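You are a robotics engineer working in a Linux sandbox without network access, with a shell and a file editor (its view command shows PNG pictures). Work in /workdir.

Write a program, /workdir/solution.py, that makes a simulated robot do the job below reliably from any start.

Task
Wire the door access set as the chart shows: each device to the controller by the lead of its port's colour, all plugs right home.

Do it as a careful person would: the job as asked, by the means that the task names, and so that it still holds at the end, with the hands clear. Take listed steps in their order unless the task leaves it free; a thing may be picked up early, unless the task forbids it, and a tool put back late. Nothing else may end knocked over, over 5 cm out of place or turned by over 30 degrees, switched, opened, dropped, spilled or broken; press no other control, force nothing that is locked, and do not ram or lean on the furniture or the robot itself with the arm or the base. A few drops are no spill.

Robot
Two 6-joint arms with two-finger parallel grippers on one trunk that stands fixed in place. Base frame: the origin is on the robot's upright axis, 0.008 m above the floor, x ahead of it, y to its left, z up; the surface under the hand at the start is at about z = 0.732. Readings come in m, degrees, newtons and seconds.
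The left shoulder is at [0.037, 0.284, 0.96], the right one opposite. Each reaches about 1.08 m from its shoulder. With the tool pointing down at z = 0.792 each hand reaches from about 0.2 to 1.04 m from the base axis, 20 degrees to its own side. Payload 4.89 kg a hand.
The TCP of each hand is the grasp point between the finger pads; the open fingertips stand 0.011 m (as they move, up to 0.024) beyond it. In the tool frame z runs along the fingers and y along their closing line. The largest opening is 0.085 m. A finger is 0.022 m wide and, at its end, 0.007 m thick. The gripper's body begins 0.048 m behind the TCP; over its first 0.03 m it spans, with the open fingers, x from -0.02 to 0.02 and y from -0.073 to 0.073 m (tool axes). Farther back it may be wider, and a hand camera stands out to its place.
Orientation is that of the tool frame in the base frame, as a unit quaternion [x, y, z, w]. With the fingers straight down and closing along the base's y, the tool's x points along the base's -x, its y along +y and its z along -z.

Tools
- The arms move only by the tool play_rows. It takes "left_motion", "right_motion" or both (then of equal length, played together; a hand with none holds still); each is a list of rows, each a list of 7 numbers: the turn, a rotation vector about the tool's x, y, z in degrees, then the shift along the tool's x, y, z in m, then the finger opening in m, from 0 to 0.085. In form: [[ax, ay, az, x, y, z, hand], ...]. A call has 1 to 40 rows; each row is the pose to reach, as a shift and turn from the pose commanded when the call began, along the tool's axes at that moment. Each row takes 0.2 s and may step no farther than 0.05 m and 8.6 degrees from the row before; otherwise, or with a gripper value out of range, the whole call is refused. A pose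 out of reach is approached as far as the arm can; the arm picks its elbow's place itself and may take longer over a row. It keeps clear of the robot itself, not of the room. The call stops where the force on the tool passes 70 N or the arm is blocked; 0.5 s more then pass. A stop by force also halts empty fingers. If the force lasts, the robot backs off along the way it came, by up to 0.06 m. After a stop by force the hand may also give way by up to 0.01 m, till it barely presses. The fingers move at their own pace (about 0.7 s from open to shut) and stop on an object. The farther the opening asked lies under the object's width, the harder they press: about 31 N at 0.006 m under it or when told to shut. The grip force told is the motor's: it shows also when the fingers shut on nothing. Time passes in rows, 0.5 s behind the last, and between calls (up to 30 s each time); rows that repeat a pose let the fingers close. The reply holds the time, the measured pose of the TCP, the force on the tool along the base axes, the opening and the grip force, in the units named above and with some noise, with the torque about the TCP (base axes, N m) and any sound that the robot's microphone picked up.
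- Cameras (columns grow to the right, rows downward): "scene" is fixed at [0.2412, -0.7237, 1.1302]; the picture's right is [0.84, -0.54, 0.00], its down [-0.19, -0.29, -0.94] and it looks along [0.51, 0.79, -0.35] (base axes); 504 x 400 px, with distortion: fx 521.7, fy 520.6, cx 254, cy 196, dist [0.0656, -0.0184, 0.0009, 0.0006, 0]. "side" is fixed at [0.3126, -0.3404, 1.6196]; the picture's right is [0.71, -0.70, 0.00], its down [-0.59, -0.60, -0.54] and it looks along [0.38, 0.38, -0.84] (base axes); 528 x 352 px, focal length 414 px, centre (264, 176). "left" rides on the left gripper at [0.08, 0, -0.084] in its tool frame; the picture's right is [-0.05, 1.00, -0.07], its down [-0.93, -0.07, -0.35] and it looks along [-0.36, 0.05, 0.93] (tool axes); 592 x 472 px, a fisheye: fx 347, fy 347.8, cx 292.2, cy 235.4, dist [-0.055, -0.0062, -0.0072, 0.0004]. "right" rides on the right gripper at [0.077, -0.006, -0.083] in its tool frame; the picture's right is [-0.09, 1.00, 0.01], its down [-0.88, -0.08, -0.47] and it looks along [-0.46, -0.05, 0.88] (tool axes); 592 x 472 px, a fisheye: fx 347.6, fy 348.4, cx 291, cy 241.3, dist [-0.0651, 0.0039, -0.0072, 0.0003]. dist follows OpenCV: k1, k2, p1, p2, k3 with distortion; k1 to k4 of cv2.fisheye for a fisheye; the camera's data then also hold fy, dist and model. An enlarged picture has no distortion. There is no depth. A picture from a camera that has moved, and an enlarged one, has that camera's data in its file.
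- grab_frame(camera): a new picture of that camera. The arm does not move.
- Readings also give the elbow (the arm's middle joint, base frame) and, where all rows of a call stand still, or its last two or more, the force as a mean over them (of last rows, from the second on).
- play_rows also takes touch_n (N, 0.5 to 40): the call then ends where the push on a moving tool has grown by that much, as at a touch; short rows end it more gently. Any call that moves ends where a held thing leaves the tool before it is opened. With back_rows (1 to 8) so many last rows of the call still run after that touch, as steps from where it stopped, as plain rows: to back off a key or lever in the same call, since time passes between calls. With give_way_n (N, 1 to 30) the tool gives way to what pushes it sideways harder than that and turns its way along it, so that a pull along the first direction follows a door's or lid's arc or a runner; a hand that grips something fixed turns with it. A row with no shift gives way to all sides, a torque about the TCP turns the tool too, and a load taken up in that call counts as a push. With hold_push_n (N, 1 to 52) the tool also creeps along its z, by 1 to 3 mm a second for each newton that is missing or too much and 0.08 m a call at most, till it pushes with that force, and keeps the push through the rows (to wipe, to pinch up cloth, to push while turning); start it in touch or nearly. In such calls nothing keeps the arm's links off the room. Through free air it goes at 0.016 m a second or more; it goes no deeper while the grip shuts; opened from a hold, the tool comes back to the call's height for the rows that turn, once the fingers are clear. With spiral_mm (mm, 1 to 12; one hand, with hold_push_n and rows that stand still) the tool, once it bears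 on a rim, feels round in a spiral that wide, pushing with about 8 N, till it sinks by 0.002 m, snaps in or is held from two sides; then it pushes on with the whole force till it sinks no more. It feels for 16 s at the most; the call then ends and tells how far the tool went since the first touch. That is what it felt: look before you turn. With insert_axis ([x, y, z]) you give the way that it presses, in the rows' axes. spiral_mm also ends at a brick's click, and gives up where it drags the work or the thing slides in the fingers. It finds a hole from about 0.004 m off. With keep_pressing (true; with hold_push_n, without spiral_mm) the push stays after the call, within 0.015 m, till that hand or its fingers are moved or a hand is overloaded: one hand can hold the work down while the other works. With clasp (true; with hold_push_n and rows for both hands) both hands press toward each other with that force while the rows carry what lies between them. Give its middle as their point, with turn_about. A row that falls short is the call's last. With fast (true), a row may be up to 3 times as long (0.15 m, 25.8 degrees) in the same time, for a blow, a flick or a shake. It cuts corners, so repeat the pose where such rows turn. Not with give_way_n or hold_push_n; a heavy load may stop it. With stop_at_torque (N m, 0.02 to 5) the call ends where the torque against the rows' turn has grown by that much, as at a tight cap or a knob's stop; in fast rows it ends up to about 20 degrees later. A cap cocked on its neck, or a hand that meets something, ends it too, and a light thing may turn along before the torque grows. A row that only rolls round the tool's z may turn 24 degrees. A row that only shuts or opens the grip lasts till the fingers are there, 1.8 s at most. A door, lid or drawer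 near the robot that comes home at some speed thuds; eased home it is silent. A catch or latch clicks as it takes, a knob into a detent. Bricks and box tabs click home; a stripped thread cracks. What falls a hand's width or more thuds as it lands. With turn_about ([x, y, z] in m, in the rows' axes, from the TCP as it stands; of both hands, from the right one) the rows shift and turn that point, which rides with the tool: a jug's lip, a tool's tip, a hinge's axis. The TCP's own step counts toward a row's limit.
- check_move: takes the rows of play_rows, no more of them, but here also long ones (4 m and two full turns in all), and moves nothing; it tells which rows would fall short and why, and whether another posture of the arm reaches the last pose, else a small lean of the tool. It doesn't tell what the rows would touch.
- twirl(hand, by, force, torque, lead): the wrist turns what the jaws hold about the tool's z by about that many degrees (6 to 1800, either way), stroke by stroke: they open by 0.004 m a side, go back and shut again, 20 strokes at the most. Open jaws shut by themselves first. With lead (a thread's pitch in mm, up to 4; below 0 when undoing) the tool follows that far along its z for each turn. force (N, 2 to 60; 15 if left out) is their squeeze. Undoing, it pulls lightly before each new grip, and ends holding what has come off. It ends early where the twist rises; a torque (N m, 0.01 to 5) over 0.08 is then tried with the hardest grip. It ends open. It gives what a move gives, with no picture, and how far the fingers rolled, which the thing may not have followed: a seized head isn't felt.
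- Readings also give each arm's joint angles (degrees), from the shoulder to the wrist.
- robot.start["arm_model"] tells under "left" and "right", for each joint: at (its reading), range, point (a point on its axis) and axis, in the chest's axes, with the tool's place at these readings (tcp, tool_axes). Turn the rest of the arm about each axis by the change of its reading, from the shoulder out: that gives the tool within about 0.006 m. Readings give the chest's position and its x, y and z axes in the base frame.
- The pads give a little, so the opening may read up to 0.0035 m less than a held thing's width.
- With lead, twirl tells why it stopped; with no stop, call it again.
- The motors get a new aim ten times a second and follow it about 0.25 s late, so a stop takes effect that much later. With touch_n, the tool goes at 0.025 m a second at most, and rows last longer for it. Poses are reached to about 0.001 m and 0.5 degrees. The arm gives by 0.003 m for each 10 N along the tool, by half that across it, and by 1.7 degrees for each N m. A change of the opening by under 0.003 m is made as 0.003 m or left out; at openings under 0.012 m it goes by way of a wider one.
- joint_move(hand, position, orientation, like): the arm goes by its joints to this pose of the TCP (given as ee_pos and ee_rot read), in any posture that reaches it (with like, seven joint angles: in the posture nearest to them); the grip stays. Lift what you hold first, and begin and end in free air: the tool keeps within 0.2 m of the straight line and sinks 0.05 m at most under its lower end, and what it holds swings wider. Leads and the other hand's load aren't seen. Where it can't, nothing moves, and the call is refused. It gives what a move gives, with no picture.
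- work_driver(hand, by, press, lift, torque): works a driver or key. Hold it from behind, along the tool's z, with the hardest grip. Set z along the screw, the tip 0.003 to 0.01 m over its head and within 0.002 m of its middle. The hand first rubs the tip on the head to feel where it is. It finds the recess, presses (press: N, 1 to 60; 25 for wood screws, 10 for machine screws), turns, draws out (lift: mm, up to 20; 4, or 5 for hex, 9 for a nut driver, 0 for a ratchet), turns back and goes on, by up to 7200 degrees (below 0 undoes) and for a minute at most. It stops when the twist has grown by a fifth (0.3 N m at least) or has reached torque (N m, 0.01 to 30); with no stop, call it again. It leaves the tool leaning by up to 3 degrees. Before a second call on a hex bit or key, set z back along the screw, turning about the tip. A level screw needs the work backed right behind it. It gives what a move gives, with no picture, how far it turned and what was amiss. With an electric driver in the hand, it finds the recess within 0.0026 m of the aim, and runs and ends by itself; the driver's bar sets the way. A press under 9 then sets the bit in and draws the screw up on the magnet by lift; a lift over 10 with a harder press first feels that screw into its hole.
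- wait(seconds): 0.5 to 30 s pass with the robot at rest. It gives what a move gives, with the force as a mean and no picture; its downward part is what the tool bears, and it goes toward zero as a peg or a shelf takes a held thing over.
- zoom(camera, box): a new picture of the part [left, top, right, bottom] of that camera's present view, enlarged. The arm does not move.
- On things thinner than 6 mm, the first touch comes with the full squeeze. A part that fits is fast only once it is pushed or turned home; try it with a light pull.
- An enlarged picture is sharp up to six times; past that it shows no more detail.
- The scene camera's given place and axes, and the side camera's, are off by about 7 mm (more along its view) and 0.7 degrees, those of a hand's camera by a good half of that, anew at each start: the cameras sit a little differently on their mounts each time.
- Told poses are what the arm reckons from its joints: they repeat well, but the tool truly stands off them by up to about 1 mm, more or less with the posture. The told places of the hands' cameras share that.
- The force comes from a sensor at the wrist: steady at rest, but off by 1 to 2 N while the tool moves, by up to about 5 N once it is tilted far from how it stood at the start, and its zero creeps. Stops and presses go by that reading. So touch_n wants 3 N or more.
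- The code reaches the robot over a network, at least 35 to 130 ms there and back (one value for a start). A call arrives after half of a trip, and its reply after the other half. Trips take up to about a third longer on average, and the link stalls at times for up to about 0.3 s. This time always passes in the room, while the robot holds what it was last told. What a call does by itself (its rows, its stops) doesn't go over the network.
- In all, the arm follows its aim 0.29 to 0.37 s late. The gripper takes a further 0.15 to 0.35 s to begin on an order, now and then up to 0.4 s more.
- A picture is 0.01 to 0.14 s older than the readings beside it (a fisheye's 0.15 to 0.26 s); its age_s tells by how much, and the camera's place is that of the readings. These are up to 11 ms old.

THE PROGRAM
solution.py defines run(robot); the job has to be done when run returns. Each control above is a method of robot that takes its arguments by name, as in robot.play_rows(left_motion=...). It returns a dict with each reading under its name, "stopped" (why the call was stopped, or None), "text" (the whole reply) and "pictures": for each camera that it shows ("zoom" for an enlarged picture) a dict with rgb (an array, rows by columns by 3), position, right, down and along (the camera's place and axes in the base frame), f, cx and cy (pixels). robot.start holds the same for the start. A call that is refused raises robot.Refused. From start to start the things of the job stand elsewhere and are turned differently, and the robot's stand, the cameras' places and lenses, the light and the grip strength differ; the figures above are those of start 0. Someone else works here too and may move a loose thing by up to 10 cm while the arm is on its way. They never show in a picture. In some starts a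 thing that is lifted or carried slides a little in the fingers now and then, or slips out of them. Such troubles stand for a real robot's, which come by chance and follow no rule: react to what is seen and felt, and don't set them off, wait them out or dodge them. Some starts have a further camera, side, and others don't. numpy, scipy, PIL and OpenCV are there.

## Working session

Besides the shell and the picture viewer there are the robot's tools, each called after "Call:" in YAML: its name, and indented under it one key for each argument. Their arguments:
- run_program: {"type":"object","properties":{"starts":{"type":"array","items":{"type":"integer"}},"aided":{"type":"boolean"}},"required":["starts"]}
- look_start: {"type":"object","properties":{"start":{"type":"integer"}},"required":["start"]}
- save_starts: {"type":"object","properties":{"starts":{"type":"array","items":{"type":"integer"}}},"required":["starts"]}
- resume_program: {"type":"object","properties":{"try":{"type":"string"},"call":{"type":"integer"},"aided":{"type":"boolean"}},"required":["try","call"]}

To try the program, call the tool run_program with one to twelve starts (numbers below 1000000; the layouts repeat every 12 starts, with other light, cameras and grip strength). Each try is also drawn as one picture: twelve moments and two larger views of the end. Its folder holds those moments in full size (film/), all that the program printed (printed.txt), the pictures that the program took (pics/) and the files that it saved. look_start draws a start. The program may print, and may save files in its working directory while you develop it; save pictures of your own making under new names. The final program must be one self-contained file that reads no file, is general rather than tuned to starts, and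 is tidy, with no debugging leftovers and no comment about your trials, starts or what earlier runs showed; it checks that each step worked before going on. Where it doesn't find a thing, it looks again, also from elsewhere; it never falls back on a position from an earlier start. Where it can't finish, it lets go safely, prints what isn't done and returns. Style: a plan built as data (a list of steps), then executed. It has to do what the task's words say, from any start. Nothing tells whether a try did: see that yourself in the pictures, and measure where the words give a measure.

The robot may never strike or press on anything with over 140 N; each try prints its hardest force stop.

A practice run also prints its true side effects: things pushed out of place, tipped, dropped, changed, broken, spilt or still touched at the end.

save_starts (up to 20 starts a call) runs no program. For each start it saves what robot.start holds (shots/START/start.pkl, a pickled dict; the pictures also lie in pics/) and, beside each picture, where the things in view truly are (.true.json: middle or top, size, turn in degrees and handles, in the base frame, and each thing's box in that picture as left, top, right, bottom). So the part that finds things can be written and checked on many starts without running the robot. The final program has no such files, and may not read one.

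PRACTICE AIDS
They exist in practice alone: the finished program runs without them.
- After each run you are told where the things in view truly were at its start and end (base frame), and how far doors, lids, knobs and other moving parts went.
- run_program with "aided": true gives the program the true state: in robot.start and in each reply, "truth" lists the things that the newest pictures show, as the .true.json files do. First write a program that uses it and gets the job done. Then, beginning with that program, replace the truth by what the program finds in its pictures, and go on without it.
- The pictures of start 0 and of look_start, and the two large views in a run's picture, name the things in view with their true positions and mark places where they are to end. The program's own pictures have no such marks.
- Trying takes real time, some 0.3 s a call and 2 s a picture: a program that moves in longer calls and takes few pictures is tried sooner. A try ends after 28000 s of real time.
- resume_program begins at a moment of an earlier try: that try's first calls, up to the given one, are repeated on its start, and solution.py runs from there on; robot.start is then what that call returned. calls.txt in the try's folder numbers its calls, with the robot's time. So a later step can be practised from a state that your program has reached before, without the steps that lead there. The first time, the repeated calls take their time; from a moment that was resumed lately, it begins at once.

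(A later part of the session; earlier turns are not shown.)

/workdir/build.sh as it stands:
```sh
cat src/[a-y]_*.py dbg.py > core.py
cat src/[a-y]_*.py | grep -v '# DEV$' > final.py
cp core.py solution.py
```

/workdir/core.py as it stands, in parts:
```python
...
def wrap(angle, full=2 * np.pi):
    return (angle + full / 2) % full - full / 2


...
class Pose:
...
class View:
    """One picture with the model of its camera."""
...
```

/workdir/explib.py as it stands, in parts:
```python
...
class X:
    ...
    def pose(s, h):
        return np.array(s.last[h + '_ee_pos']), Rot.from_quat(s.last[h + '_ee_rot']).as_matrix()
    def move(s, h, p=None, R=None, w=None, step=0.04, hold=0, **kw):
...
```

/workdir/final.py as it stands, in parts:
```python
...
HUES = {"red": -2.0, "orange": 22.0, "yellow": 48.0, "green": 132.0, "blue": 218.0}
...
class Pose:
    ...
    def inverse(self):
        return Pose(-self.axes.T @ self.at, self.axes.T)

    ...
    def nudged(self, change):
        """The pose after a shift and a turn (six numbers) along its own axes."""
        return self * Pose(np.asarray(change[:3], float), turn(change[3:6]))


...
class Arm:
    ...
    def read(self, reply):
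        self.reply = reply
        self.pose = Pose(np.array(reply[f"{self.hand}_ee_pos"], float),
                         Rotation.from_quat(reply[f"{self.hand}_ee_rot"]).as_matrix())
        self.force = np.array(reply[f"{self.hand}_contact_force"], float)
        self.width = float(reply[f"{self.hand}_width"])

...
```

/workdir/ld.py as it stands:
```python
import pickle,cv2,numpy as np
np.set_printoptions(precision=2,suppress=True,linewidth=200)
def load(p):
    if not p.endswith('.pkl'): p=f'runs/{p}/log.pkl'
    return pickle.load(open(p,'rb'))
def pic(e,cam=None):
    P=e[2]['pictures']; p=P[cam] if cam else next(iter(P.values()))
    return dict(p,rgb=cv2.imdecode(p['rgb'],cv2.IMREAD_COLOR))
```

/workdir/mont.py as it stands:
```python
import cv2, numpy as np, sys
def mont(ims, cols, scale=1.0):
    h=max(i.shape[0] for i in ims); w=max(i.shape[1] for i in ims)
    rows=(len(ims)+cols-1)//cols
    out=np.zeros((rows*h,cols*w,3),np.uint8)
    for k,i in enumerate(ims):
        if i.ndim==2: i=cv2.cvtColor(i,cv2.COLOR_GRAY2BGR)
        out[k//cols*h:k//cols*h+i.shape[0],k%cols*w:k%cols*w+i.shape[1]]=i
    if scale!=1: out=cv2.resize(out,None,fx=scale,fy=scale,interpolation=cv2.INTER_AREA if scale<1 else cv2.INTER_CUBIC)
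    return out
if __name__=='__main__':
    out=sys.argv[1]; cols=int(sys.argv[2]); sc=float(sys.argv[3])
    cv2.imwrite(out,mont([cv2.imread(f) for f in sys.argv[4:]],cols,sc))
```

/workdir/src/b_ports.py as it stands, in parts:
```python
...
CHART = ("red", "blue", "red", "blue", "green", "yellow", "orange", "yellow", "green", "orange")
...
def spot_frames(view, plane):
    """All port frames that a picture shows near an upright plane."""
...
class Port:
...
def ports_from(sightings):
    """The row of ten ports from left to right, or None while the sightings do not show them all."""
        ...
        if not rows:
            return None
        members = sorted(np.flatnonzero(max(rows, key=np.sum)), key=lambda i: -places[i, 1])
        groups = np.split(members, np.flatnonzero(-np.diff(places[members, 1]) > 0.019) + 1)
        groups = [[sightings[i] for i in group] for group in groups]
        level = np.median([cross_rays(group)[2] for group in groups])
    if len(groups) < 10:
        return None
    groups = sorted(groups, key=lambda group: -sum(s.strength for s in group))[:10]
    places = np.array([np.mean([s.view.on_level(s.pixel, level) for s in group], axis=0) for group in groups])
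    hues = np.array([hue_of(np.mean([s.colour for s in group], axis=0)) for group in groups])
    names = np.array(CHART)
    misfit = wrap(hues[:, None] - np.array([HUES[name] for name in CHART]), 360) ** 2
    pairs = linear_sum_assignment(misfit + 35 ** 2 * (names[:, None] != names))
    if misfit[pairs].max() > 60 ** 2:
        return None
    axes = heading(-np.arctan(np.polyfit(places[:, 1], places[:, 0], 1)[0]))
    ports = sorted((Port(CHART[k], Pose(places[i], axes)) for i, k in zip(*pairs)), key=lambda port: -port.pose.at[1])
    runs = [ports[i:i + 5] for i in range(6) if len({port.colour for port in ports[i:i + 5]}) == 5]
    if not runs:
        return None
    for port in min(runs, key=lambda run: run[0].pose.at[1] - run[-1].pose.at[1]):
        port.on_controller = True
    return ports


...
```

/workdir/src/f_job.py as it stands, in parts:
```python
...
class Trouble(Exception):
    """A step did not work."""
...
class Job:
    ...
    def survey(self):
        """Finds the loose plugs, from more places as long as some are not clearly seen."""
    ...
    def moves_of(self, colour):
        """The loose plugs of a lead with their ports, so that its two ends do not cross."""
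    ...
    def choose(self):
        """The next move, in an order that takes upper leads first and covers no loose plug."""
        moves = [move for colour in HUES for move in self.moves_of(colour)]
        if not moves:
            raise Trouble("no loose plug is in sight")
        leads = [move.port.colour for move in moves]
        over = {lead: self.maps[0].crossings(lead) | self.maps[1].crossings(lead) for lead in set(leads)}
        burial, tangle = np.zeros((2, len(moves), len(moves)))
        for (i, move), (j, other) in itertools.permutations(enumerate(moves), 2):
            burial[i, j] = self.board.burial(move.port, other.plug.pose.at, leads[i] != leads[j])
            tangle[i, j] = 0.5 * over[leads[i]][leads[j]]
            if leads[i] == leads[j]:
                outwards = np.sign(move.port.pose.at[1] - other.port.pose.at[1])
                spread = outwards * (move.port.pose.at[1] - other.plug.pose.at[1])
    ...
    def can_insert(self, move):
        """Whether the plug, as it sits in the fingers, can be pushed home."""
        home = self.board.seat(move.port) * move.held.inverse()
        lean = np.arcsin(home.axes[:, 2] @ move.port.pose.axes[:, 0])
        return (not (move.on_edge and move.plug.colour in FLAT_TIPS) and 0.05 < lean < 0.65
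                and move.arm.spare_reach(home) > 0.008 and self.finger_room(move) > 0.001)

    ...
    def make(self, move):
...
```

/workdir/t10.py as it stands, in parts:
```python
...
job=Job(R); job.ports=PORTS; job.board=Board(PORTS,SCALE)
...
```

```bash
cd /workdir && sed -n 420,900p src/f_job.py; cat dbg.py
```

```text
        arm = move.arm
        if not snagged:
            with contextlib.suppress(Trouble):
                self.take_along(move, self.over_port(move) * move.held.inverse())
                return self.lay_out(move)
        height = max(0.0, arm.pose.at[2] - move.grip.tool.at[2])
        arm.go(backed(move.grip.tool, height), step=0.02, touch_n=15)
        arm.go(backed(arm.aim, -height), step=0.005, touch_n=5)

    def let_go(self, move, gently):
        """Opens the fingers and draws the hand up; gently, where a cable may hang on it."""
        arm = move.arm
        arm.aim = arm.pose
        if arm.asked_width == 0.0:
            arm.go(arm.aim, width=max(arm.width + 0.008, 0.014), rest=1)
            arm.aim = arm.pose
        for height in (0.08, 0.15) if gently else (0.08,):
            for _ in range(4):
                rise = max(0.0, self.board.table + height + FINGER_TIP - arm.pose.at[2])
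                feel = {"touch_n": 8} if gently else {}
                if not arm.go(backed(arm.aim, rise / -arm.aim.axes[2, 2]), step=0.015, **feel):
                    break
                note("HOOKED", f"F {arm.force}")  # DEV
                arm.go(arm.aim.shifted(0.02 * unit(arm.force * [1, 1, 0])), width=0.035, step=0.005, touch_n=8)

    # ------------------------------------------------------------ plugging in

    def before_port(self, move, gap, height=0.0):
        """Pose of the plug with its body that far from the port's face and that much above the hole."""
        return self.board.seat(move.port).nudged([-gap, 0.0, height, 0, 0, 0])

    def over_port(self, move):
        return self.before_port(move, 0.035, LIFT + self.board.half[2] - PORT_HEIGHT)

    def showing_pose(self, move):
        """Pose before the port at which the camera sees the plug's front edge against the bare face."""
        sight = move.held.into(move.arm.mount.at) - self.board.half * [1, 0, 1]
        return self.before_port(move, STAND_OFF, STAND_OFF * sight[2] / -sight[0] - self.board.half[2] + 0.002)

    def can_insert(self, move):
        """Whether the plug, as it sits in the fingers, can be pushed home."""
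        home = self.board.seat(move.port) * move.held.inverse()
        lean = np.arcsin(home.axes[:, 2] @ move.port.pose.axes[:, 0])
        return (not (move.on_edge and move.plug.colour in FLAT_TIPS) and 0.05 < lean < 0.65
                and move.arm.spare_reach(home) > 0.008 and self.finger_room(move) > 0.001)

    def finger_room(self, move):
        """The space between the fingers and the device when the plug is home."""
        corner = move.held.into([-FINGER_HALF, 0.0, FINGER_TIP])
        return self.board.half[0] - corner[0]

    def carry(self, move):
        self.take_along(move, *(pose * move.held.inverse() for pose in (self.over_port(move), self.showing_pose(move))))

    def check_hold(self, move, play=0.002):
        """Measures how the plug sits in the fingers now; play is how far it may have slid lengthwise."""
        arm, rolled = move.arm, np.array([0, 0, 0, np.pi / 2 * move.on_edge, 0, 0])
        expected = Plug(move.plug.colour, (arm.pose * move.held).nudged(rolled))

        def off_the_pads(places, normals):
            x, _, z = arm.pose.into(places).T
            return (abs(x) > FINGER_HALF + 0.001) | (z > FINGER_TIP + 0.001) | (abs(normals @ arm.pose.axes[:, 1]) < 0.75)

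        shots = [self.shot(arm.look_at(expected.pose.at, 0.03), expected.colour)]
        seen = fit_plug(shots, expected, [play, 0.001, 0.002, 0.01, 0.1, 0.01], self.board.scale, usable=off_the_pads)
        note("hold", f"q {seen.quality:.2f} by {mm(expected.pose.into(seen.pose.at))} {eul(expected.pose.axes.T @ seen.pose.axes)}", held=(move.held.at, move.held.axes), colour=expected.colour)  # DEV
        if seen.quality > 0.45:
            move.held = arm.pose.inverse() * seen.pose.nudged(-rolled)
        if seen.quality <= 0.45 or not self.can_insert(move):
            raise Trouble("the plug has shifted in the fingers")

    def push(self, move):
        """Pushes along the port's axis in short steps until the plug snaps home, bears on the rim or sticks.

        Gives the gap that is then left between the plug's body and the device.
        """
        arm, port = move.arm, move.port
        home, axis = self.board.seat(port) * move.held.inverse(), port.pose.axes[:, 0]
        fingers = home.axes[:, 2]
        yielding = ARM_GIVE * (fingers - axis * (fingers @ axis)) * (fingers @ axis)
        start, unloaded = arm.aim, arm.force
        travel = force = gap = 0.0
        trace = []  # DEV
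        while travel < 0.035:
            travel += 0.001 if port.seated else 0.0035 if force < 10 else 0.002
            stopped = arm.go(start.shifted(travel * axis + force * yielding), step=0.002)
            force, gap = (unloaded - arm.force) @ axis, (home.at - arm.pose.at) @ axis
            trace.append(f"{gap * 1e3:.1f}:{force:.0f}" + "!" * arm.heard("snap"))  # DEV
            if port.seated:
                break
            if arm.heard("snap") and gap < 0.005:
                port.filled = port.seated = True
            limit = MOST_PUSH if gap < TIP_LENGTH[port.colour] * self.board.scale - 0.003 else 16.0
            if stopped or force > limit or gap < 0.001 - self.finger_room(move):
                break
        note("push", " ".join(trace) + f" side {np.round(((arm.force - unloaded) @ port.pose.axes)[1:], 0)} {'' if port.seated else 'NOSNAP'}")  # DEV
        arm.go(Pose(arm.pose.at - 0.0005 * axis, arm.aim.axes), step=0.004)
        return gap

    def insert(self, move):
        """Tries straight, then with the aim corrected by where the tip touched, then feeling for the hole."""
        arm, port = move.arm, move.port
        axis, tip = port.pose.axes[:, 0], TIP_LENGTH[port.colour] * self.board.scale
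        for feeling in (False, False, True):
            entry = self.before_port(move, tip + 0.003) * move.held.inverse()
            arm.aim = arm.pose
            if not arm.go(self.before_port(move, STAND_OFF) * move.held.inverse(), entry, step=0.004, touch_n=10):
                arm.settle(entry)
            if feeling:
                arm.play([arm.aim] * 5, hold_push_n=10, spiral_mm=4, insert_axis=(arm.aim.axes.T @ axis).tolist())
                port.filled = port.seated = arm.heard("snap")
                arm.aim = arm.pose
                note("SPIRAL", f"{mm((arm.pose.at - entry.at) @ port.pose.axes)}")  # DEV
            gap = self.push(move)
            if port.seated:
                return
            arm.go(arm.aim.shifted((gap - STAND_OFF) * axis), step=0.002)
            if gap < tip - 0.004:
                raise Trouble("the plug did not snap home")
            move.held = move.held.nudged([gap - tip + 0.0005, 0, 0, 0, 0, 0])
            self.take_along(move, self.showing_pose(move) * move.held.inverse())
            self.check_hold(move, play=0.0003)
        raise Trouble("the tip did not find the hole")

    # ------------------------------------------------------------ the steps of the plan

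    def remaining_steps(self, move):
        """What follows once the plug is held."""
        if move.grip.kind == "cable":
            return [self.draw_out]
        return [self.lift, self.carry, self.check_hold, self.insert] if move.to_port else [self.lift, self.lay_out]

    def make(self, move):
        smooth = False
        try:
            for step in (self.examine, self.approach, self.pick):
                step(move)
            for step in self.remaining_steps(move):
                step(move)
            smooth = move.grip.kind == "body"
            if not move.to_port:
                self.failures[move.port, move.grip.kind] += 0.4
        except Trouble as trouble:
            print(f"{move.port.name}: {trouble}")
            note("TROUBLE", str(trouble))  # DEV
            self.failures[move.port] += 1
            if move.grip is None:
                return
            self.failures[move.port, move.grip.kind] += 1.0 if move.held is None or isinstance(trouble, Snag) else 0.3
            if move.held is not None:
                self.put_away(move, isinstance(trouble, Snag))
        self.let_go(move, gently=not smooth)

    def wire(self):
        """Plugs in all loose plugs, one after the other."""
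        while self.moves_left and not all(port.filled for port in self.ports):
            self.moves_left -= 1
            self.survey()
            self.make(self.choose())

    def press_home(self, port, plug):
        """Grips a plug that sticks part way in its port and pushes it home."""
        arm = self.arm_for(plug, port)
        lean = min(LEANS, key=lambda lean: self.strain(arm, lean, [plug.pose]))
        place = Pose(plug.pose.at, port.pose.axes).nudged([-0.002, 0, -self.board.half[2], 0, 0, 0])
        move = Move(plug, port, arm=arm, grip=Grip("body", place, 0.024, 0.0, lean=lean))
        try:
            self.bring(arm, backed(move.grip.tool, 0.06))
            arm.go(backed(move.grip.tool, 0.04), width=move.grip.opening, rest=3)
            self.pick(move)
            self.push(move)
        except Trouble as trouble:
            print(f"{port.name}: {trouble}")
        self.let_go(move, gently=True)

    def check_all(self):
        """Looks at every port and presses home the plugs that are not."""
        for port in self.ports:
            plug = self.inspect(port)
            if port.filled and not port.seated:
                self.press_home(port, plug)
                self.inspect(port)

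    def mend(self):
        if not all(port.seated for port in self.ports):
            self.wire()
            self.check_all()

    def withdraw(self):
        together({arm: self.parking(arm) for arm in self.arms})


def run(robot):
    robot = Spy(robot)  # DEV
    job = Job(robot)
    plan = [job.find_ports, job.measure_ports, job.wire, job.check_all, job.mend]
    try:
        for step in plan:
            step()
    except (Trouble, robot.Refused) as trouble:
        print(f"Stopped: {trouble}")
    finally:
        job.withdraw()
        save_log()  # DEV
    undone = [port.name for port in job.ports if not port.seated]
    print("Not done: " + ", ".join(undone) if undone else "All ten plugs are home.")


# ---- development only
import pickle as _pickle, time as _time
LOG = []; NOTES = []; CLOCK = [0.0]
class Spy:
    def __init__(s, robot):
        s._r = robot; s.start = robot.start; s.Refused = robot.Refused
        LOG.append(('start', {}, s._pack(robot.start)))
    def _pack(s, r):
        r = dict(r)
        r['pictures'] = {k: dict(p, rgb=cv2.imencode('.png', p['rgb'])[1]) for k, p in r.get('pictures', {}).items()}
        return r
    def __getattr__(s, name):
        f = getattr(s._r, name)
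        def call(**kw):
            r = f(**kw)
            LOG.append((name, kw, s._pack(r)))
            CLOCK[0] = r.get('clock', CLOCK[0])
            for l in r['text'].splitlines():
                if l.startswith('heard') and l != 'heard: snap': note('SOUND', l)
            if r.get('stopped') and 'as much as was asked' not in r['stopped']: note('STOP', r['stopped'][:200])
            return r
        return call
def note(tag, text='', **kw):
    LOG.append(('note', dict(kw, tag=tag, text=text), {}))
    if text: NOTES.append(f"{CLOCK[0]:.0f} p{sum(e[0] in ('zoom', 'grab_frame') for e in LOG) - 1} {tag} {text}")
def mm(v): return np.round(np.asarray(v) * 1000, 1).tolist()
def eul(R): return np.round(Rotation.from_matrix(R).as_euler('ZYX', degrees=True), 1).tolist()
def save_log():
    _pickle.dump(LOG, open('log.pkl', 'wb')); open('notes.txt', 'w').write('\n'.join(NOTES) + '\n')
```

```bash
cd /workdir && python - <<'EOF'
import re
p='src/f_job.py'
s=open(p).read()
s=s.replace('''        moves = [move for colour in HUES for move in self.moves_of(colour)]
        if not moves:
            raise Trouble("no loose plug is in sight")
''','''        moves = [move for colour in HUES for move in self.moves_of(colour)]
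''')
s=s.replace('''            self.survey()
            self.make(self.choose())
''','''            self.survey()
            if not self.loose:
                print("No loose plug is in sight.")
                return
            self.make(self.choose())
''')
s=s.replace('''        if seen.quality > 0.45:
            move.held = arm.pose.inverse() * seen.pose.nudged(-rolled)
        if seen.quality <= 0.45 or not self.can_insert(move):''','''        if seen.quality > 0.5:
            move.held = arm.pose.inverse() * seen.pose.nudged(-rolled)
        if seen.quality <= 0.5 or not self.can_insert(move):''')
s=s.replace('''    undone = [port.name for port in job.ports if not port.seated]
''','''    undone = [port.name for port in job.ports if not port.seated] if job.ports else ["all ports"]
''')
open(p,'w').write(s)
EOF
sh build.sh && python -c "import core" && python -m pyflakes final.py 2>&1 | head; cat t10.py | head -60
```

```text
python3.13: No module named pyflakes
from ld import *
from core import *
import core,time,sys
exec(open('k0.py').read())
L=load('data/ins0.pkl'); st=dict(L[0][2]); st['pictures']={k:pic(L[0],k) for k in st['pictures']}
class R: start=st
job=Job(R); job.ports=PORTS; job.board=Board(PORTS,SCALE)
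S=[e for e in load('data/survey0.pkl') if e['tag']=='top']
core.together=lambda *a,**k:None
for a,e in zip(job.arms,S):
    a.fix=np.array(FIX[a.hand]); a.look=(lambda a=a,e=e:View(e['pic'],a.hand,a.fix)); a.pose.at[1]=0.19*SIDE[a.hand]
t=time.time(); job.survey(); print(time.time()-t); m=job.choose(); print(time.time()-t)
I=[i for i,e in enumerate(L) if e[0] in('zoom','grab_frame')]
job.view_from_above=lambda *a:View(pic(L[I[14]]),'right',np.array(FIX['right']))
m.plug=min(job.loose,key=lambda p:p.pose.at[1]); job.examine(m); print(time.time()-t)
print(job.free_place(m.plug,m.plug.pose.at,0).at,m.plug.pose.at); print(time.time()-t)
print('\n'.join(NOTES))
```

Call:
run_program:
  starts: [6,7]

```text
start 6: the program ran to its end; ended at 476 s after 325 calls; force stops 0; side effects: none; picture: runs/009_start6/film.png
truly, at the start (base frame, m): blue lead middle [0.725, 0.13, 0.745]; blue plug middle [0.815, 0.222, 0.749], turned -56.0 degrees; blue plug middle [0.808, 0.162, 0.749], turned -34.0 degrees; red lead middle [0.633, 0.085, 0.747]; red plug middle [0.735, 0.027, 0.75], turned -100.0 degrees; red plug middle [0.685, 0.005, 0.749], turned -122.0 degrees; yellow lead middle [0.723, 0.047, 0.747]; yellow plug middle [0.849, 0.051, 0.749], turned -153.0 degrees; yellow plug middle [0.77, -0.052, 0.749], turned -135.0 degrees; orange lead middle [0.692, -0.13, 0.745]; orange plug middle [0.799, -0.079, 0.749], turned -83.0 degrees; orange plug middle [0.794, -0.137, 0.749], turned -69.0 degrees; green lead middle [0.679, -0.334, 0.745]; green plug middle [0.804, -0.289, 0.749], turned -94.0 degrees; green plug middle [0.768, -0.409, 0.749], turned -97.0 degrees
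truly, at the end (base frame, m): blue lead middle [0.767, 0.123, 0.759]; blue plug middle [0.875, 0.16, 0.775], turned -95.0 degrees; blue plug middle [0.863, 0.031, 0.775], turned -96.0 degrees; red lead middle [0.775, 0.157, 0.76]; red plug middle [0.881, 0.253, 0.775], turned -95.0 degrees; red plug middle [0.865, 0.069, 0.775], turned -95.0 degrees; yellow lead middle [0.746, -0.104, 0.759]; yellow plug middle [0.856, -0.044, 0.775], turned -95.0 degrees; yellow plug middle [0.846, -0.162, 0.775], turned -96.0 degrees; orange lead middle [0.751, -0.194, 0.758]; orange plug middle [0.851, -0.081, 0.775], turned -94.0 degrees; orange plug middle [0.83, -0.312, 0.775], turned -95.0 degrees; green lead middle [0.765, -0.133, 0.765]; green plug middle [0.86, -0.006, 0.775], turned -95.0 degrees; green plug middle [0.839, -0.237, 0.775], turned -95.0 degrees
All ten plugs are home.

start 7: the program ran to its end; ended at 1353 s after 838 calls; force stops 0; side effects: none; picture: runs/009_start7/film.png
truly, at the start (base frame, m): blue lead middle [0.609, 0.206, 0.747]; blue plug middle [0.71, 0.291, 0.752], turned -97.0 degrees; blue plug middle [0.716, 0.11, 0.753], turned -104.0 degrees; red lead middle [0.719, 0.125, 0.748]; red plug middle [0.821, 0.154, 0.752], turned -101.0 degrees; red plug middle [0.826, 0.125, 0.752], turned -64.0 degrees; yellow lead middle [0.716, 0.022, 0.748]; yellow plug middle [0.844, 0.025, 0.752], turned -120.0 degrees; yellow plug middle [0.795, -0.043, 0.752], turned -108.0 degrees; orange lead middle [0.69, -0.138, 0.748]; orange plug middle [0.809, -0.123, 0.752], turned -108.0 degrees; orange plug middle [0.779, -0.218, 0.752], turned -108.0 degrees; green lead middle [0.619, -0.195, 0.749]; green plug middle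 [0.748, -0.166, 0.752], turned -111.0 degrees; green plug middle [0.685, -0.314, 0.752], turned -122.0 degrees
truly, at the end (base frame, m): blue lead middle [0.761, 0.08, 0.761]; blue plug middle [0.868, 0.149, 0.779], turned -91.0 degrees; blue plug middle [0.867, 0.021, 0.779], turned -91.0 degrees; red lead middle [0.816, 0.073, 0.773]; red plug middle [0.866, 0.241, 0.779], turned -89.0 degrees; red plug middle [0.865, -0.096, 0.779], turned -92.0 degrees; yellow lead middle [0.736, -0.091, 0.756]; yellow plug middle [0.78, 0.062, 0.754], turned -55.0 degrees; yellow plug middle [0.866, -0.174, 0.779], turned -92.0 degrees; orange lead middle [0.746, -0.219, 0.756]; orange plug middle [0.792, -0.079, 0.755], turned -86.0 degrees; orange plug middle [0.864, -0.325, 0.779], turned -91.0 degrees; green lead middle [0.772, -0.134, 0.764]; green plug middle [0.868, -0.018, 0.779], turned -90.0 degrees; green plug middle [0.867, -0.25, 0.779], turned -91.0 degrees
yellow port of the controller: the tip did not find the hole
yellow port of the controller: the tip did not find the hole
green port of the controller: the plug does not lie as it did
yellow port of the controller: the tip did not find the hole
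yellow port of the controller: the tip did not find the hole
orange port of the controller: the plug did not snap home
orange port of the controller: the plug did not snap home
orange port of the controller: the plug did not snap home
orange port of the controller: the plug did not snap home
yellow port of the controller: the tip did not find the hole
orange port of the controller: the plug did not snap home
Not done: yellow port of the controller, orange port of the controller
```

```bash
cd /workdir && ls runs | tail -5 && cut -c1-200 runs/009_start7/notes.txt | grep -v ' carry ' | head -120
```

```text
008_start3
008_start4
008_start5
009_start6
009_start7
31 p25 ports n 49 scale 0.986 mis 0.006
35 p27 loose r0.99 r0.98 o1.00 o1.00 y0.99 y0.97 g0.99 g0.99 b0.98 b0.96
35 p27 choose yellow port of the device right to_port True at [ 0.793 -0.042] yaw -18 bury 0.6 tangle 0.0 first 0.2
43 p29 examine q 0.89 z 0.5 ypr [-18.4, -0.9, -4.8]
43 p29 grip body cost 0.4 at [-2.1, 0.5, -6.1] open 27.1 lean 0.2 entry [0.0, 0.0, 0.0] tip False to_port True
46 p30 approach q 0.82 moved [0.1, 0.1, -0.5] z 0.1 ypr [-18.5, -0.6, -3.3]
50 p30 down off [-0.1, -0.6, 0.6] F [ 0.1  0.6 -0.2] w 27.5
51 p30 shut w 15.7 F [0.4 0.2 0.3] held [-2.4, -0.4, 21.0] grip 41.4
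62 p31 hold q 0.73 by [0.0, -0.4, 0.0] [-0.1, 1.0, 0.1]
73 p31 push 12.0:0 9.5:2 6.0:5 4.2:10 1.9:8 -0.2:12! -0.2:16 side [-2.  2.] 
80 p33 loose r0.96 r0.95 o1.00 o1.00 y0.95 g0.99 g0.52 b0.99 b0.97
83 p35 loose r0.96 r0.95 o1.00 o1.00 y0.97 g0.99 g0.62 b0.99 b0.99
87 p37 loose r0.97 r0.96 o1.00 o1.00 y0.97 g0.99 g0.70 b0.99 b0.99
87 p37 choose yellow port of the controller left to_port True at [0.841 0.017] yaw 18 bury 0.1 tangle 0.0 first 0.2
94 p39 examine q 0.82 z -0.3 ypr [15.8, -0.6, 1.4]
94 p39 grip body cost 0.4 at [-2.1, -0.1, -5.8] open 26.3 lean 0.2 entry [0.0, 0.0, 0.0] tip False to_port True
97 p40 approach q 0.87 moved [-0.3, -0.2, 0.2] z -0.1 ypr [15.6, -0.4, 0.3]
100 p40 down off [0.6, 0.1, 0.7] F [ 0.3 -0.4 -0.7] w 26.4
102 p40 shut w 15.7 F [-0.2 -0.5  0.1] held [-2.0, 0.1, 20.7] grip 41.9
108 p41 hold q 0.85 by [-0.1, 0.3, -0.4] [0.0, 0.1, -0.0]
113 p41 push 13.0:3 12.9:13 12.8:19 side [3. 3.] NOSNAP
117 p42 hold q 0.82 by [0.0, 0.4, 0.3] [0.1, -0.2, -0.0]
124 p42 push 12.6:2 12.5:12 12.3:20 side [3. 4.] NOSNAP
128 p43 hold q 0.80 by [-0.0, -0.4, -0.4] [0.0, 0.1, -0.0]
149 p43 SPIRAL [3.6, 1.8, -4.2]
151 p43 push 12.1:10 11.9:18 side [3. 2.] NOSNAP
155 p44 hold q 0.85 by [0.0, -0.0, 0.1] [0.0, 0.1, -0.0]
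155 p44 TROUBLE the tip did not find the hole
156 p44 layout by [-32.8, 6.7, -56.0]
173 p46 loose r0.94 r0.94 o1.00 o1.00 y0.99 g0.98 g0.56 b0.99 b0.97
176 p48 loose r0.94 r0.94 o1.00 o1.00 y0.99 g0.99 g0.56 b0.99 b0.99
180 p50 loose r0.97 r0.96 o1.00 o1.00 y1.00 g1.00 g0.80 b0.99 b0.99
180 p50 choose yellow port of the controller left to_port True at [0.81  0.056] yaw 36 bury 0.1 tangle 0.0 first 2.2
187 p52 examine q 0.87 z -0.1 ypr [37.8, -0.4, 1.3]
187 p52 grip body cost 0.4 at [-2.0, -0.1, -6.0] open 26.3 lean 0.2 entry [0.0, 0.0, 0.0] tip False to_port True
190 p53 approach q 0.91 moved [-0.4, 0.2, -0.1] z -0.2 ypr [37.6, 0.2, 0.1]
193 p53 down off [-0.0, 0.4, -0.4] F [ 0.   0.5 -0.7] w 25.9
194 p53 shut w 15.7 F [ 0.2  0.4 -0.4] held [-2.7, -0.3, 20.0] grip 41.5
200 p54 hold q 0.82 by [0.4, 0.3, 0.2] [0.1, 0.2, -0.1]
207 p54 push 13.0:-0 12.7:12 12.6:19 side [2. 5.] NOSNAP
211 p55 hold q 0.86 by [-0.0, -0.2, -0.6] [0.0, -0.1, -0.0]
218 p55 push 12.7:0 12.5:12 12.4:19 side [3. 5.] NOSNAP
222 p56 hold q 0.83 by [-0.0, 0.4, -0.4] [0.0, -0.5, -0.0]
237 p56 SPIRAL [3.4, -10.6, 3.4]
239 p56 push 12.2:9 12.0:21 side [3. 3.] NOSNAP
243 p57 hold q 0.80 by [0.0, -0.1, 0.8] [0.0, 0.4, -0.0]
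243 p57 TROUBLE the tip did not find the hole
245 p57 layout by [-32.5, 7.4, -53.9]
255 p57 SOUND heard: thud
262 p59 loose r0.94 r0.93 o1.00 o0.98 y0.98 g0.99 g0.47 b0.99 b0.97
265 p61 loose r0.94 r0.93 o1.00 o1.00 y0.99 g0.99 g0.48 b0.99 b0.98
268 p63 loose r0.96 r0.95 o1.00 o1.00 y0.99 g0.99 g0.64 b0.99 b0.98
268 p63 choose orange port of the device right to_port False at [ 0.779 -0.219] yaw -18 bury 2.6 tangle 1.3 first 0.2
276 p65 examine q 0.99 z 0.1 ypr [-17.6, -0.2, -0.9]
276 p65 grip body cost 0.4 at [-2.0, 0.1, -6.1] open 26.2 lean 0.2 entry [0.0, 0.0, 0.0] tip False to_port False
279 p66 approach q 1.00 moved [-0.3, 0.3, -0.0] z 0.0 ypr [-17.6, -0.3, -0.1]
282 p66 down off [0.3, 0.0, 0.7] F [-0.3  1.   0.2] w 25.9
284 p66 shut w 15.7 F [-0.3  1.   0.1] held [-2.4, -0.2, 20.9] grip 41.6
287 p66 layout by [-4.4, -56.9, -54.9]
300 p68 loose r0.94 r0.94 o0.99 o0.99 y0.98 g0.99 g0.49 b0.99 b0.95
303 p70 loose r0.94 r0.94 o1.00 o0.99 y0.98 g0.99 g0.49 b0.99 b0.99
306 p72 loose r0.96 r0.94 o1.00 o0.99 y0.98 g1.00 g0.68 b0.99 b0.99
306 p72 choose green port of the device right to_port True at [ 0.683 -0.313] yaw -36 bury 0.2 tangle 1.3 first 0.2
314 p74 examine q 0.96 z 0.4 ypr [-34.1, 0.0, -0.4]
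314 p74 grip body cost 0.4 at [-2.0, 0.0, -6.1] open 26.1 lean 0.2 entry [0.0, 0.0, 0.0] tip False to_port True
317 p75 approach q 0.96 moved [-0.3, -0.1, -0.5] z -0.2 ypr [-34.1, 0.1, 0.1]
320 p75 down off [-0.3, -0.2, -0.2] F [-0.4  1.1  0.8] w 25.6
322 p75 shut w 15.7 F [-0.4  1.1  0.8] held [-3.0, 0.5, 20.2] grip 41.4
333 p76 hold q 0.81 by [0.3, -0.5, 0.1] [-0.0, 0.2, 0.0]
344 p76 push 13.4:0 10.3:2 7.3:3 4.9:7 1.6:10 -0.4:12! -0.4:16 side [-1.  2.] 
351 p78 loose r0.94 r0.93 o0.99 o0.80 y0.98 g0.50 b0.99 b0.97
354 p80 loose r0.94 r0.93 o1.00 o0.80 y0.98 g0.68 b0.99 b0.99
358 p82 loose r0.96 r0.96 o1.00 o0.81 y0.98 g0.71 b0.99 b0.99
358 p82 choose green port of the controller right to_port True at [ 0.76  -0.162] yaw -6 bury 0.1 tangle 0.5 first 2.8
365 p84 examine q 0.31 z 17.4 ypr [-3.9, -10.4, 90.2]
365 p84 grip sweep cost 3.3 at [-3.1, -5.6, 0.0] open 20.0 lean 0.2 entry [-12.1, 7.0, 0.0] tip False to_port True
369 p85 approach q 0.29 moved [-1.7, 0.4, 0.2] z 17.5 ypr [-3.2, -8.7, 88.3]
369 p85 TROUBLE the plug does not lie as it did
377 p87 loose r0.93 r0.92 o1.00 o0.80 y0.98 g0.49 b0.98 b0.97
380 p89 loose r0.93 r0.92 o1.00 o0.80 y0.98 g0.65 b0.99 b0.99
384 p91 loose r0.96 r0.95 o1.00 o0.80 y0.98 g0.68 b0.99 b0.99
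384 p91 choose yellow port of the controller left to_port True at [0.817 0.045] yaw 30 bury 0.1 tangle 0.0 first 4.2
391 p93 examine q 0.89 z 0.1 ypr [33.8, -0.7, 1.0]
391 p93 grip body cost 0.4 at [-2.1, -0.1, -6.1] open 26.2 lean 0.2 entry [0.0, 0.0, 0.0] tip False to_port True
394 p94 approach q 0.92 moved [-0.1, 0.0, 0.1] z 0.2 ypr [33.4, 0.1, 0.1]
397 p94 down off [-0.6, 0.2, 0.3] F [-0.9  0.4 -0.3] w 25.9
398 p94 shut w 15.7 F [-0.8  0.  -0.1] held [-3.0, -0.5, 20.7] grip 41.6
405 p95 hold q 0.88 by [-0.1, 0.4, -0.4] [0.0, 0.2, -0.0]
411 p95 push 12.7:-1 12.5:11 12.3:18 side [2. 5.] NOSNAP
415 p96 hold q 0.80 by [0.0, -0.0, 0.3] [0.1, 0.1, -0.1]
422 p96 push 12.9:1 12.7:11 12.6:19 side [3. 5.] NOSNAP
426 p97 hold q 0.84 by [-0.0, -0.1, -0.6] [0.0, -0.7, -0.0]
443 p97 SPIRAL [3.4, 2.8, -7.9]
445 p97 push 12.3:10 12.1:20 side [4. 4.] NOSNAP
449 p98 hold q 0.84 by [-0.0, 0.0, -0.1] [0.0, -0.3, -0.0]
449 p98 TROUBLE the tip did not find the hole
451 p98 layout by [-32.5, 7.7, -56.6]
467 p100 loose r0.95 r0.94 o0.99 o0.79 y0.98 b0.99 b0.97 MISSING
470 p102 loose r0.95 r0.94 o0.99 o0.79 y1.00 g0.56 b0.99 b0.98
474 p104 loose r0.97 r0.96 o0.99 o0.81 y1.00 g0.66 b0.99 b0.98
474 p104 choose yellow port of the controller left to_port True at [0.806 0.055] yaw 36 bury 0.1 tangle 0.0 first 6.2
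481 p106 examine q 0.92 z 0.1 ypr [38.1, -0.3, 1.0]
481 p106 grip body cost 0.4 at [-2.0, -0.1, -6.1] open 26.3 lean 0.2 entry [0.0, 0.0, 0.0] tip False to_port True
484 p107 approach q 0.94 moved [-0.3, -0.0, -0.3] z -0.2 ypr [37.9, 0.1, 0.1]
488 p107 down off [0.5, 0.2, 0.1] F [-1.  -0.4  0.2] w 26.9
489 p107 shut w 15.7 F [-0.3 -0.7  0.4] held [-2.3, 0.2, 20.5] grip 42.0
496 p108 hold q 0.87 by [0.0, 0.4, -0.4] [0.1, 0.3, -0.0]
502 p108 push 13.2:3 13.0:12 12.9:19 side [2. 3.] NOSNAP
506 p109 hold q 0.84 by [-0.0, 0.1, -0.3] [0.0, -0.8, -0.0]
513 p109 push 12.5:1 12.3:11 12.2:19 side [5. 4.] NOSNAP
517 p110 hold q 0.84 by [-0.0, -0.2, -0.1] [-0.0, -0.1, -0.0]
536 p110 SPIRAL [3.7, -1.3, 0.8]
538 p110 push 12.0:11 11.9:17 side [2. 4.] NOSNAP
542 p111 hold q 0.85 by [0.0, -0.1, 0.5] [0.0, 0.4, -0.0]
542 p111 TROUBLE the tip did not find the hole
544 p111 layout by [-32.7, 7.4, -55.3]
560 p113 loose r0.96 r0.95 o1.00 o0.79 y0.98 b0.99 b0.97 MISSING
563 p115 loose r0.96 r0.95 o1.00 o0.79 y0.99 g0.55 b0.99 b0.99
567 p117 loose r0.96 r0.95 o1.00 o0.80 y0.99 g0.66 b0.99 b0.99
567 p117 choose green port of the controller right to_port True at [ 0.752 -0.165] yaw 0 bury 0.0 tangle 0.5 first 6.0
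```

View /workdir/runs/009_start7/film.png

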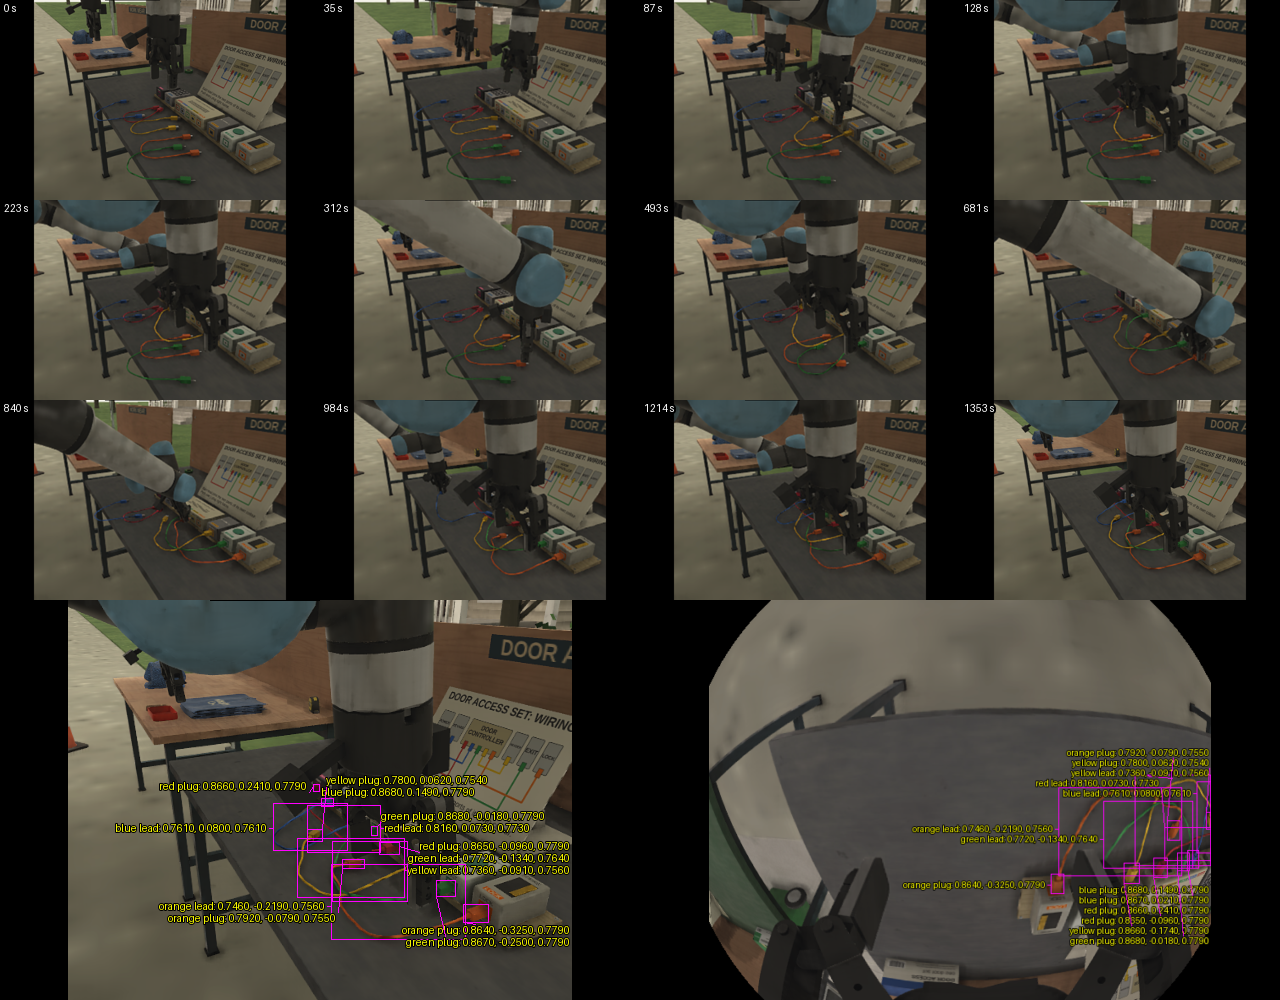

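```bash
cd /workdir && python - <<'EOF'
import pickle,numpy as np
L=pickle.load(open('runs/009_start7/log.pkl','rb'))
for e in L:
    if e[0]=='note' and e[1]['tag']=='ports':
        for p in e[1]['ports']: print(p[0],p[1],np.round(p[2],4))
EOF
cat mv.py; python mv.py 3 0.8 009_start7:2,3,7,9,41,44
```

```text
red False [0.8813 0.2415 0.7795]
blue False [0.881  0.1485 0.7795]
yellow True [0.8806 0.0605 0.7795]
blue True [0.8804 0.021  0.7795]
green True [ 0.8803 -0.0184  0.7795]
orange True [ 0.8801 -0.0579  0.7795]
red True [ 0.88   -0.0974  0.7795]
yellow False [ 0.8794 -0.1753  0.7796]
green False [ 0.8792 -0.2503  0.7796]
orange False [ 0.8789 -0.3252  0.7795]
# montage of logged pictures from several runs: mv.py cols scale RUN:i,j,k ...
import sys
from ld import *
from mont import mont
ims=[]
for a in sys.argv[3:]:
    run,sel=a.split(':'); L=load(run); I=[i for i,e in enumerate(L) if e[0] in('zoom','grab_frame')]
    for k in eval(f'[{sel}]'):
        im=pic(L[I[k]])['rgb'][::-1,::-1,::-1].copy(); im=np.uint8(255*(im/255.)**0.75); cv2.putText(im,f'{run} {k}',(5,25),0,0.9,(255,255,255),2); ims.append(im)
cv2.imwrite('v/a.png',mont(ims,int(sys.argv[1]),float(sys.argv[2])))
```

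View /workdir/v/a.png

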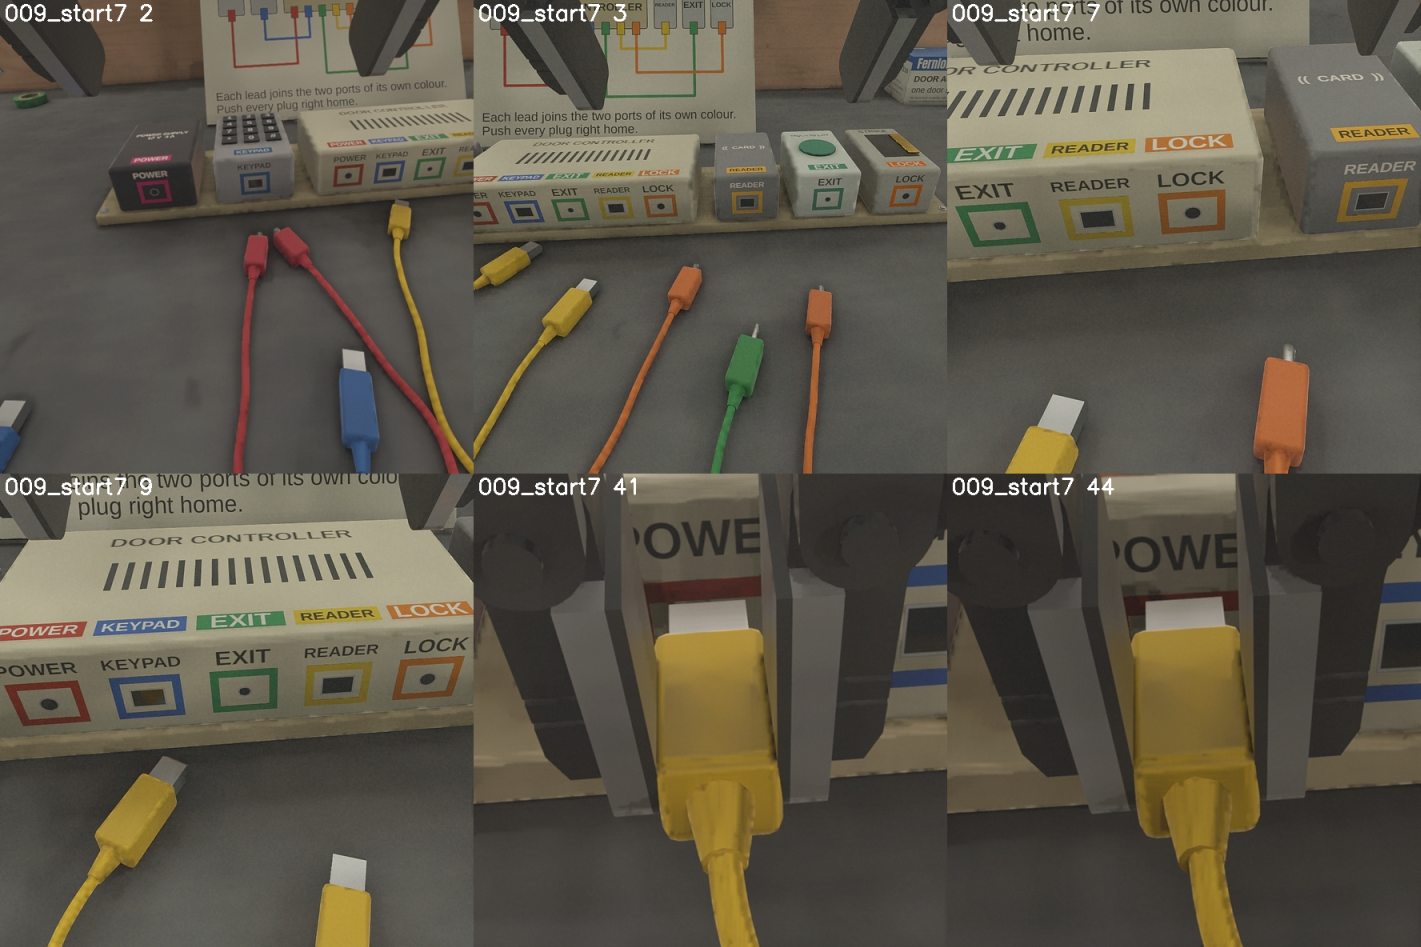

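```bash
cd /workdir && python - <<'EOF'
p='src/b_ports.py'
s=open(p).read()
s=s.replace('''    groups = sorted(groups, key=lambda group: -sum(s.strength for s in group))[:10]
''','''    strengths = [sum(s.strength for s in group) for group in groups]
    groups = [groups[i] for i in sorted(np.argsort(strengths)[-10:])]
''')
s=s.replace('''    ports = sorted((Port(CHART[k], Pose(places[i], axes)) for i, k in zip(*pairs)), key=lambda port: -port.pose.at[1])
''','''    ports = [Port(CHART[k], Pose(places[i], axes)) for i, k in zip(*pairs)]
''')
open(p,'w').write(s)
EOF
sh build.sh; cat ld.py; cat > t13.py <<'EOF'
from ld import *
from core import *
import core, sys, glob, os
for run in sys.argv[1:]:
    L=load(run); I=[i for i,e in enumerate(L) if e[0] in('zoom','grab_frame')]
    S=[]
    for i in I[:6]:
        hand=L[i][1]['camera']; v=View(pic(L[i]),hand)
        j=i
        while f'{hand}_ee_pos' not in L[j][2]: j-=1
        S+=spot_frames(v,Pose(np.array([0.88,L[j][2][f'{hand}_ee_pos'][1],0.775]),np.eye(3)))
    old=core.hue_of; H=[]
    core.hue_of=lambda c:(H.append(old(c)),H[-1])[1]
    P=ports_from(S); core.hue_of=old
    print(run,len(S),P and ''.join(p.colour[0].upper() if p.on_controller else p.colour[0] for p in P),np.round(wrap(np.array(H),360)).astype(int))
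EOF
python t13.py $(ls runs | grep -E '^00[789]')
```

```text
import pickle,cv2,numpy as np
np.set_printoptions(precision=2,suppress=True,linewidth=200)
def load(p):
    if not p.endswith('.pkl'): p=f'runs/{p}/log.pkl'
    return pickle.load(open(p,'rb'))
def pic(e,cam=None):
    P=e[2]['pictures']; p=P[cam] if cam else next(iter(P.values()))
    return dict(p,rgb=cv2.imdecode(p['rgb'],cv2.IMREAD_COLOR))
007_start0 29 rbRBGYOygo [  -5 -127    7 -136  125   48   24   58  129    7]
007_start8 34 rbRBGYOygo [ -18 -132    8 -131  108   40   21   48  128   29]
008_start0 29 rbRBGYOygo [  -5 -127    7 -136  126   47   24   58  129    7]
008_start1 31 rbRBGYOygo [  -1 -131    6 -140  111   43   21   37  128   30]
008_start2 32 rbRBGYOygo [  -2 -138    2 -133  123   40   19   50  129    9]
008_start3 31 rbRBGYOygo [  16 -127    4 -135  124   42   20   33  121   12]
008_start4 33 rbRBGYOygo [   6 -129   10 -135  137   53   27   56  146   30]
008_start5 31 rbRBGYOygo [ -16 -147    4 -142  111   43   20   48  122   19]
009_start6 29 rbRBGYOygo [   7 -123   -2 -135  119   38   15   29  116   23]
009_start7 31 rbRBGYOygo [ -17 -149    9 -136  120   46   24   37  142   21]
```

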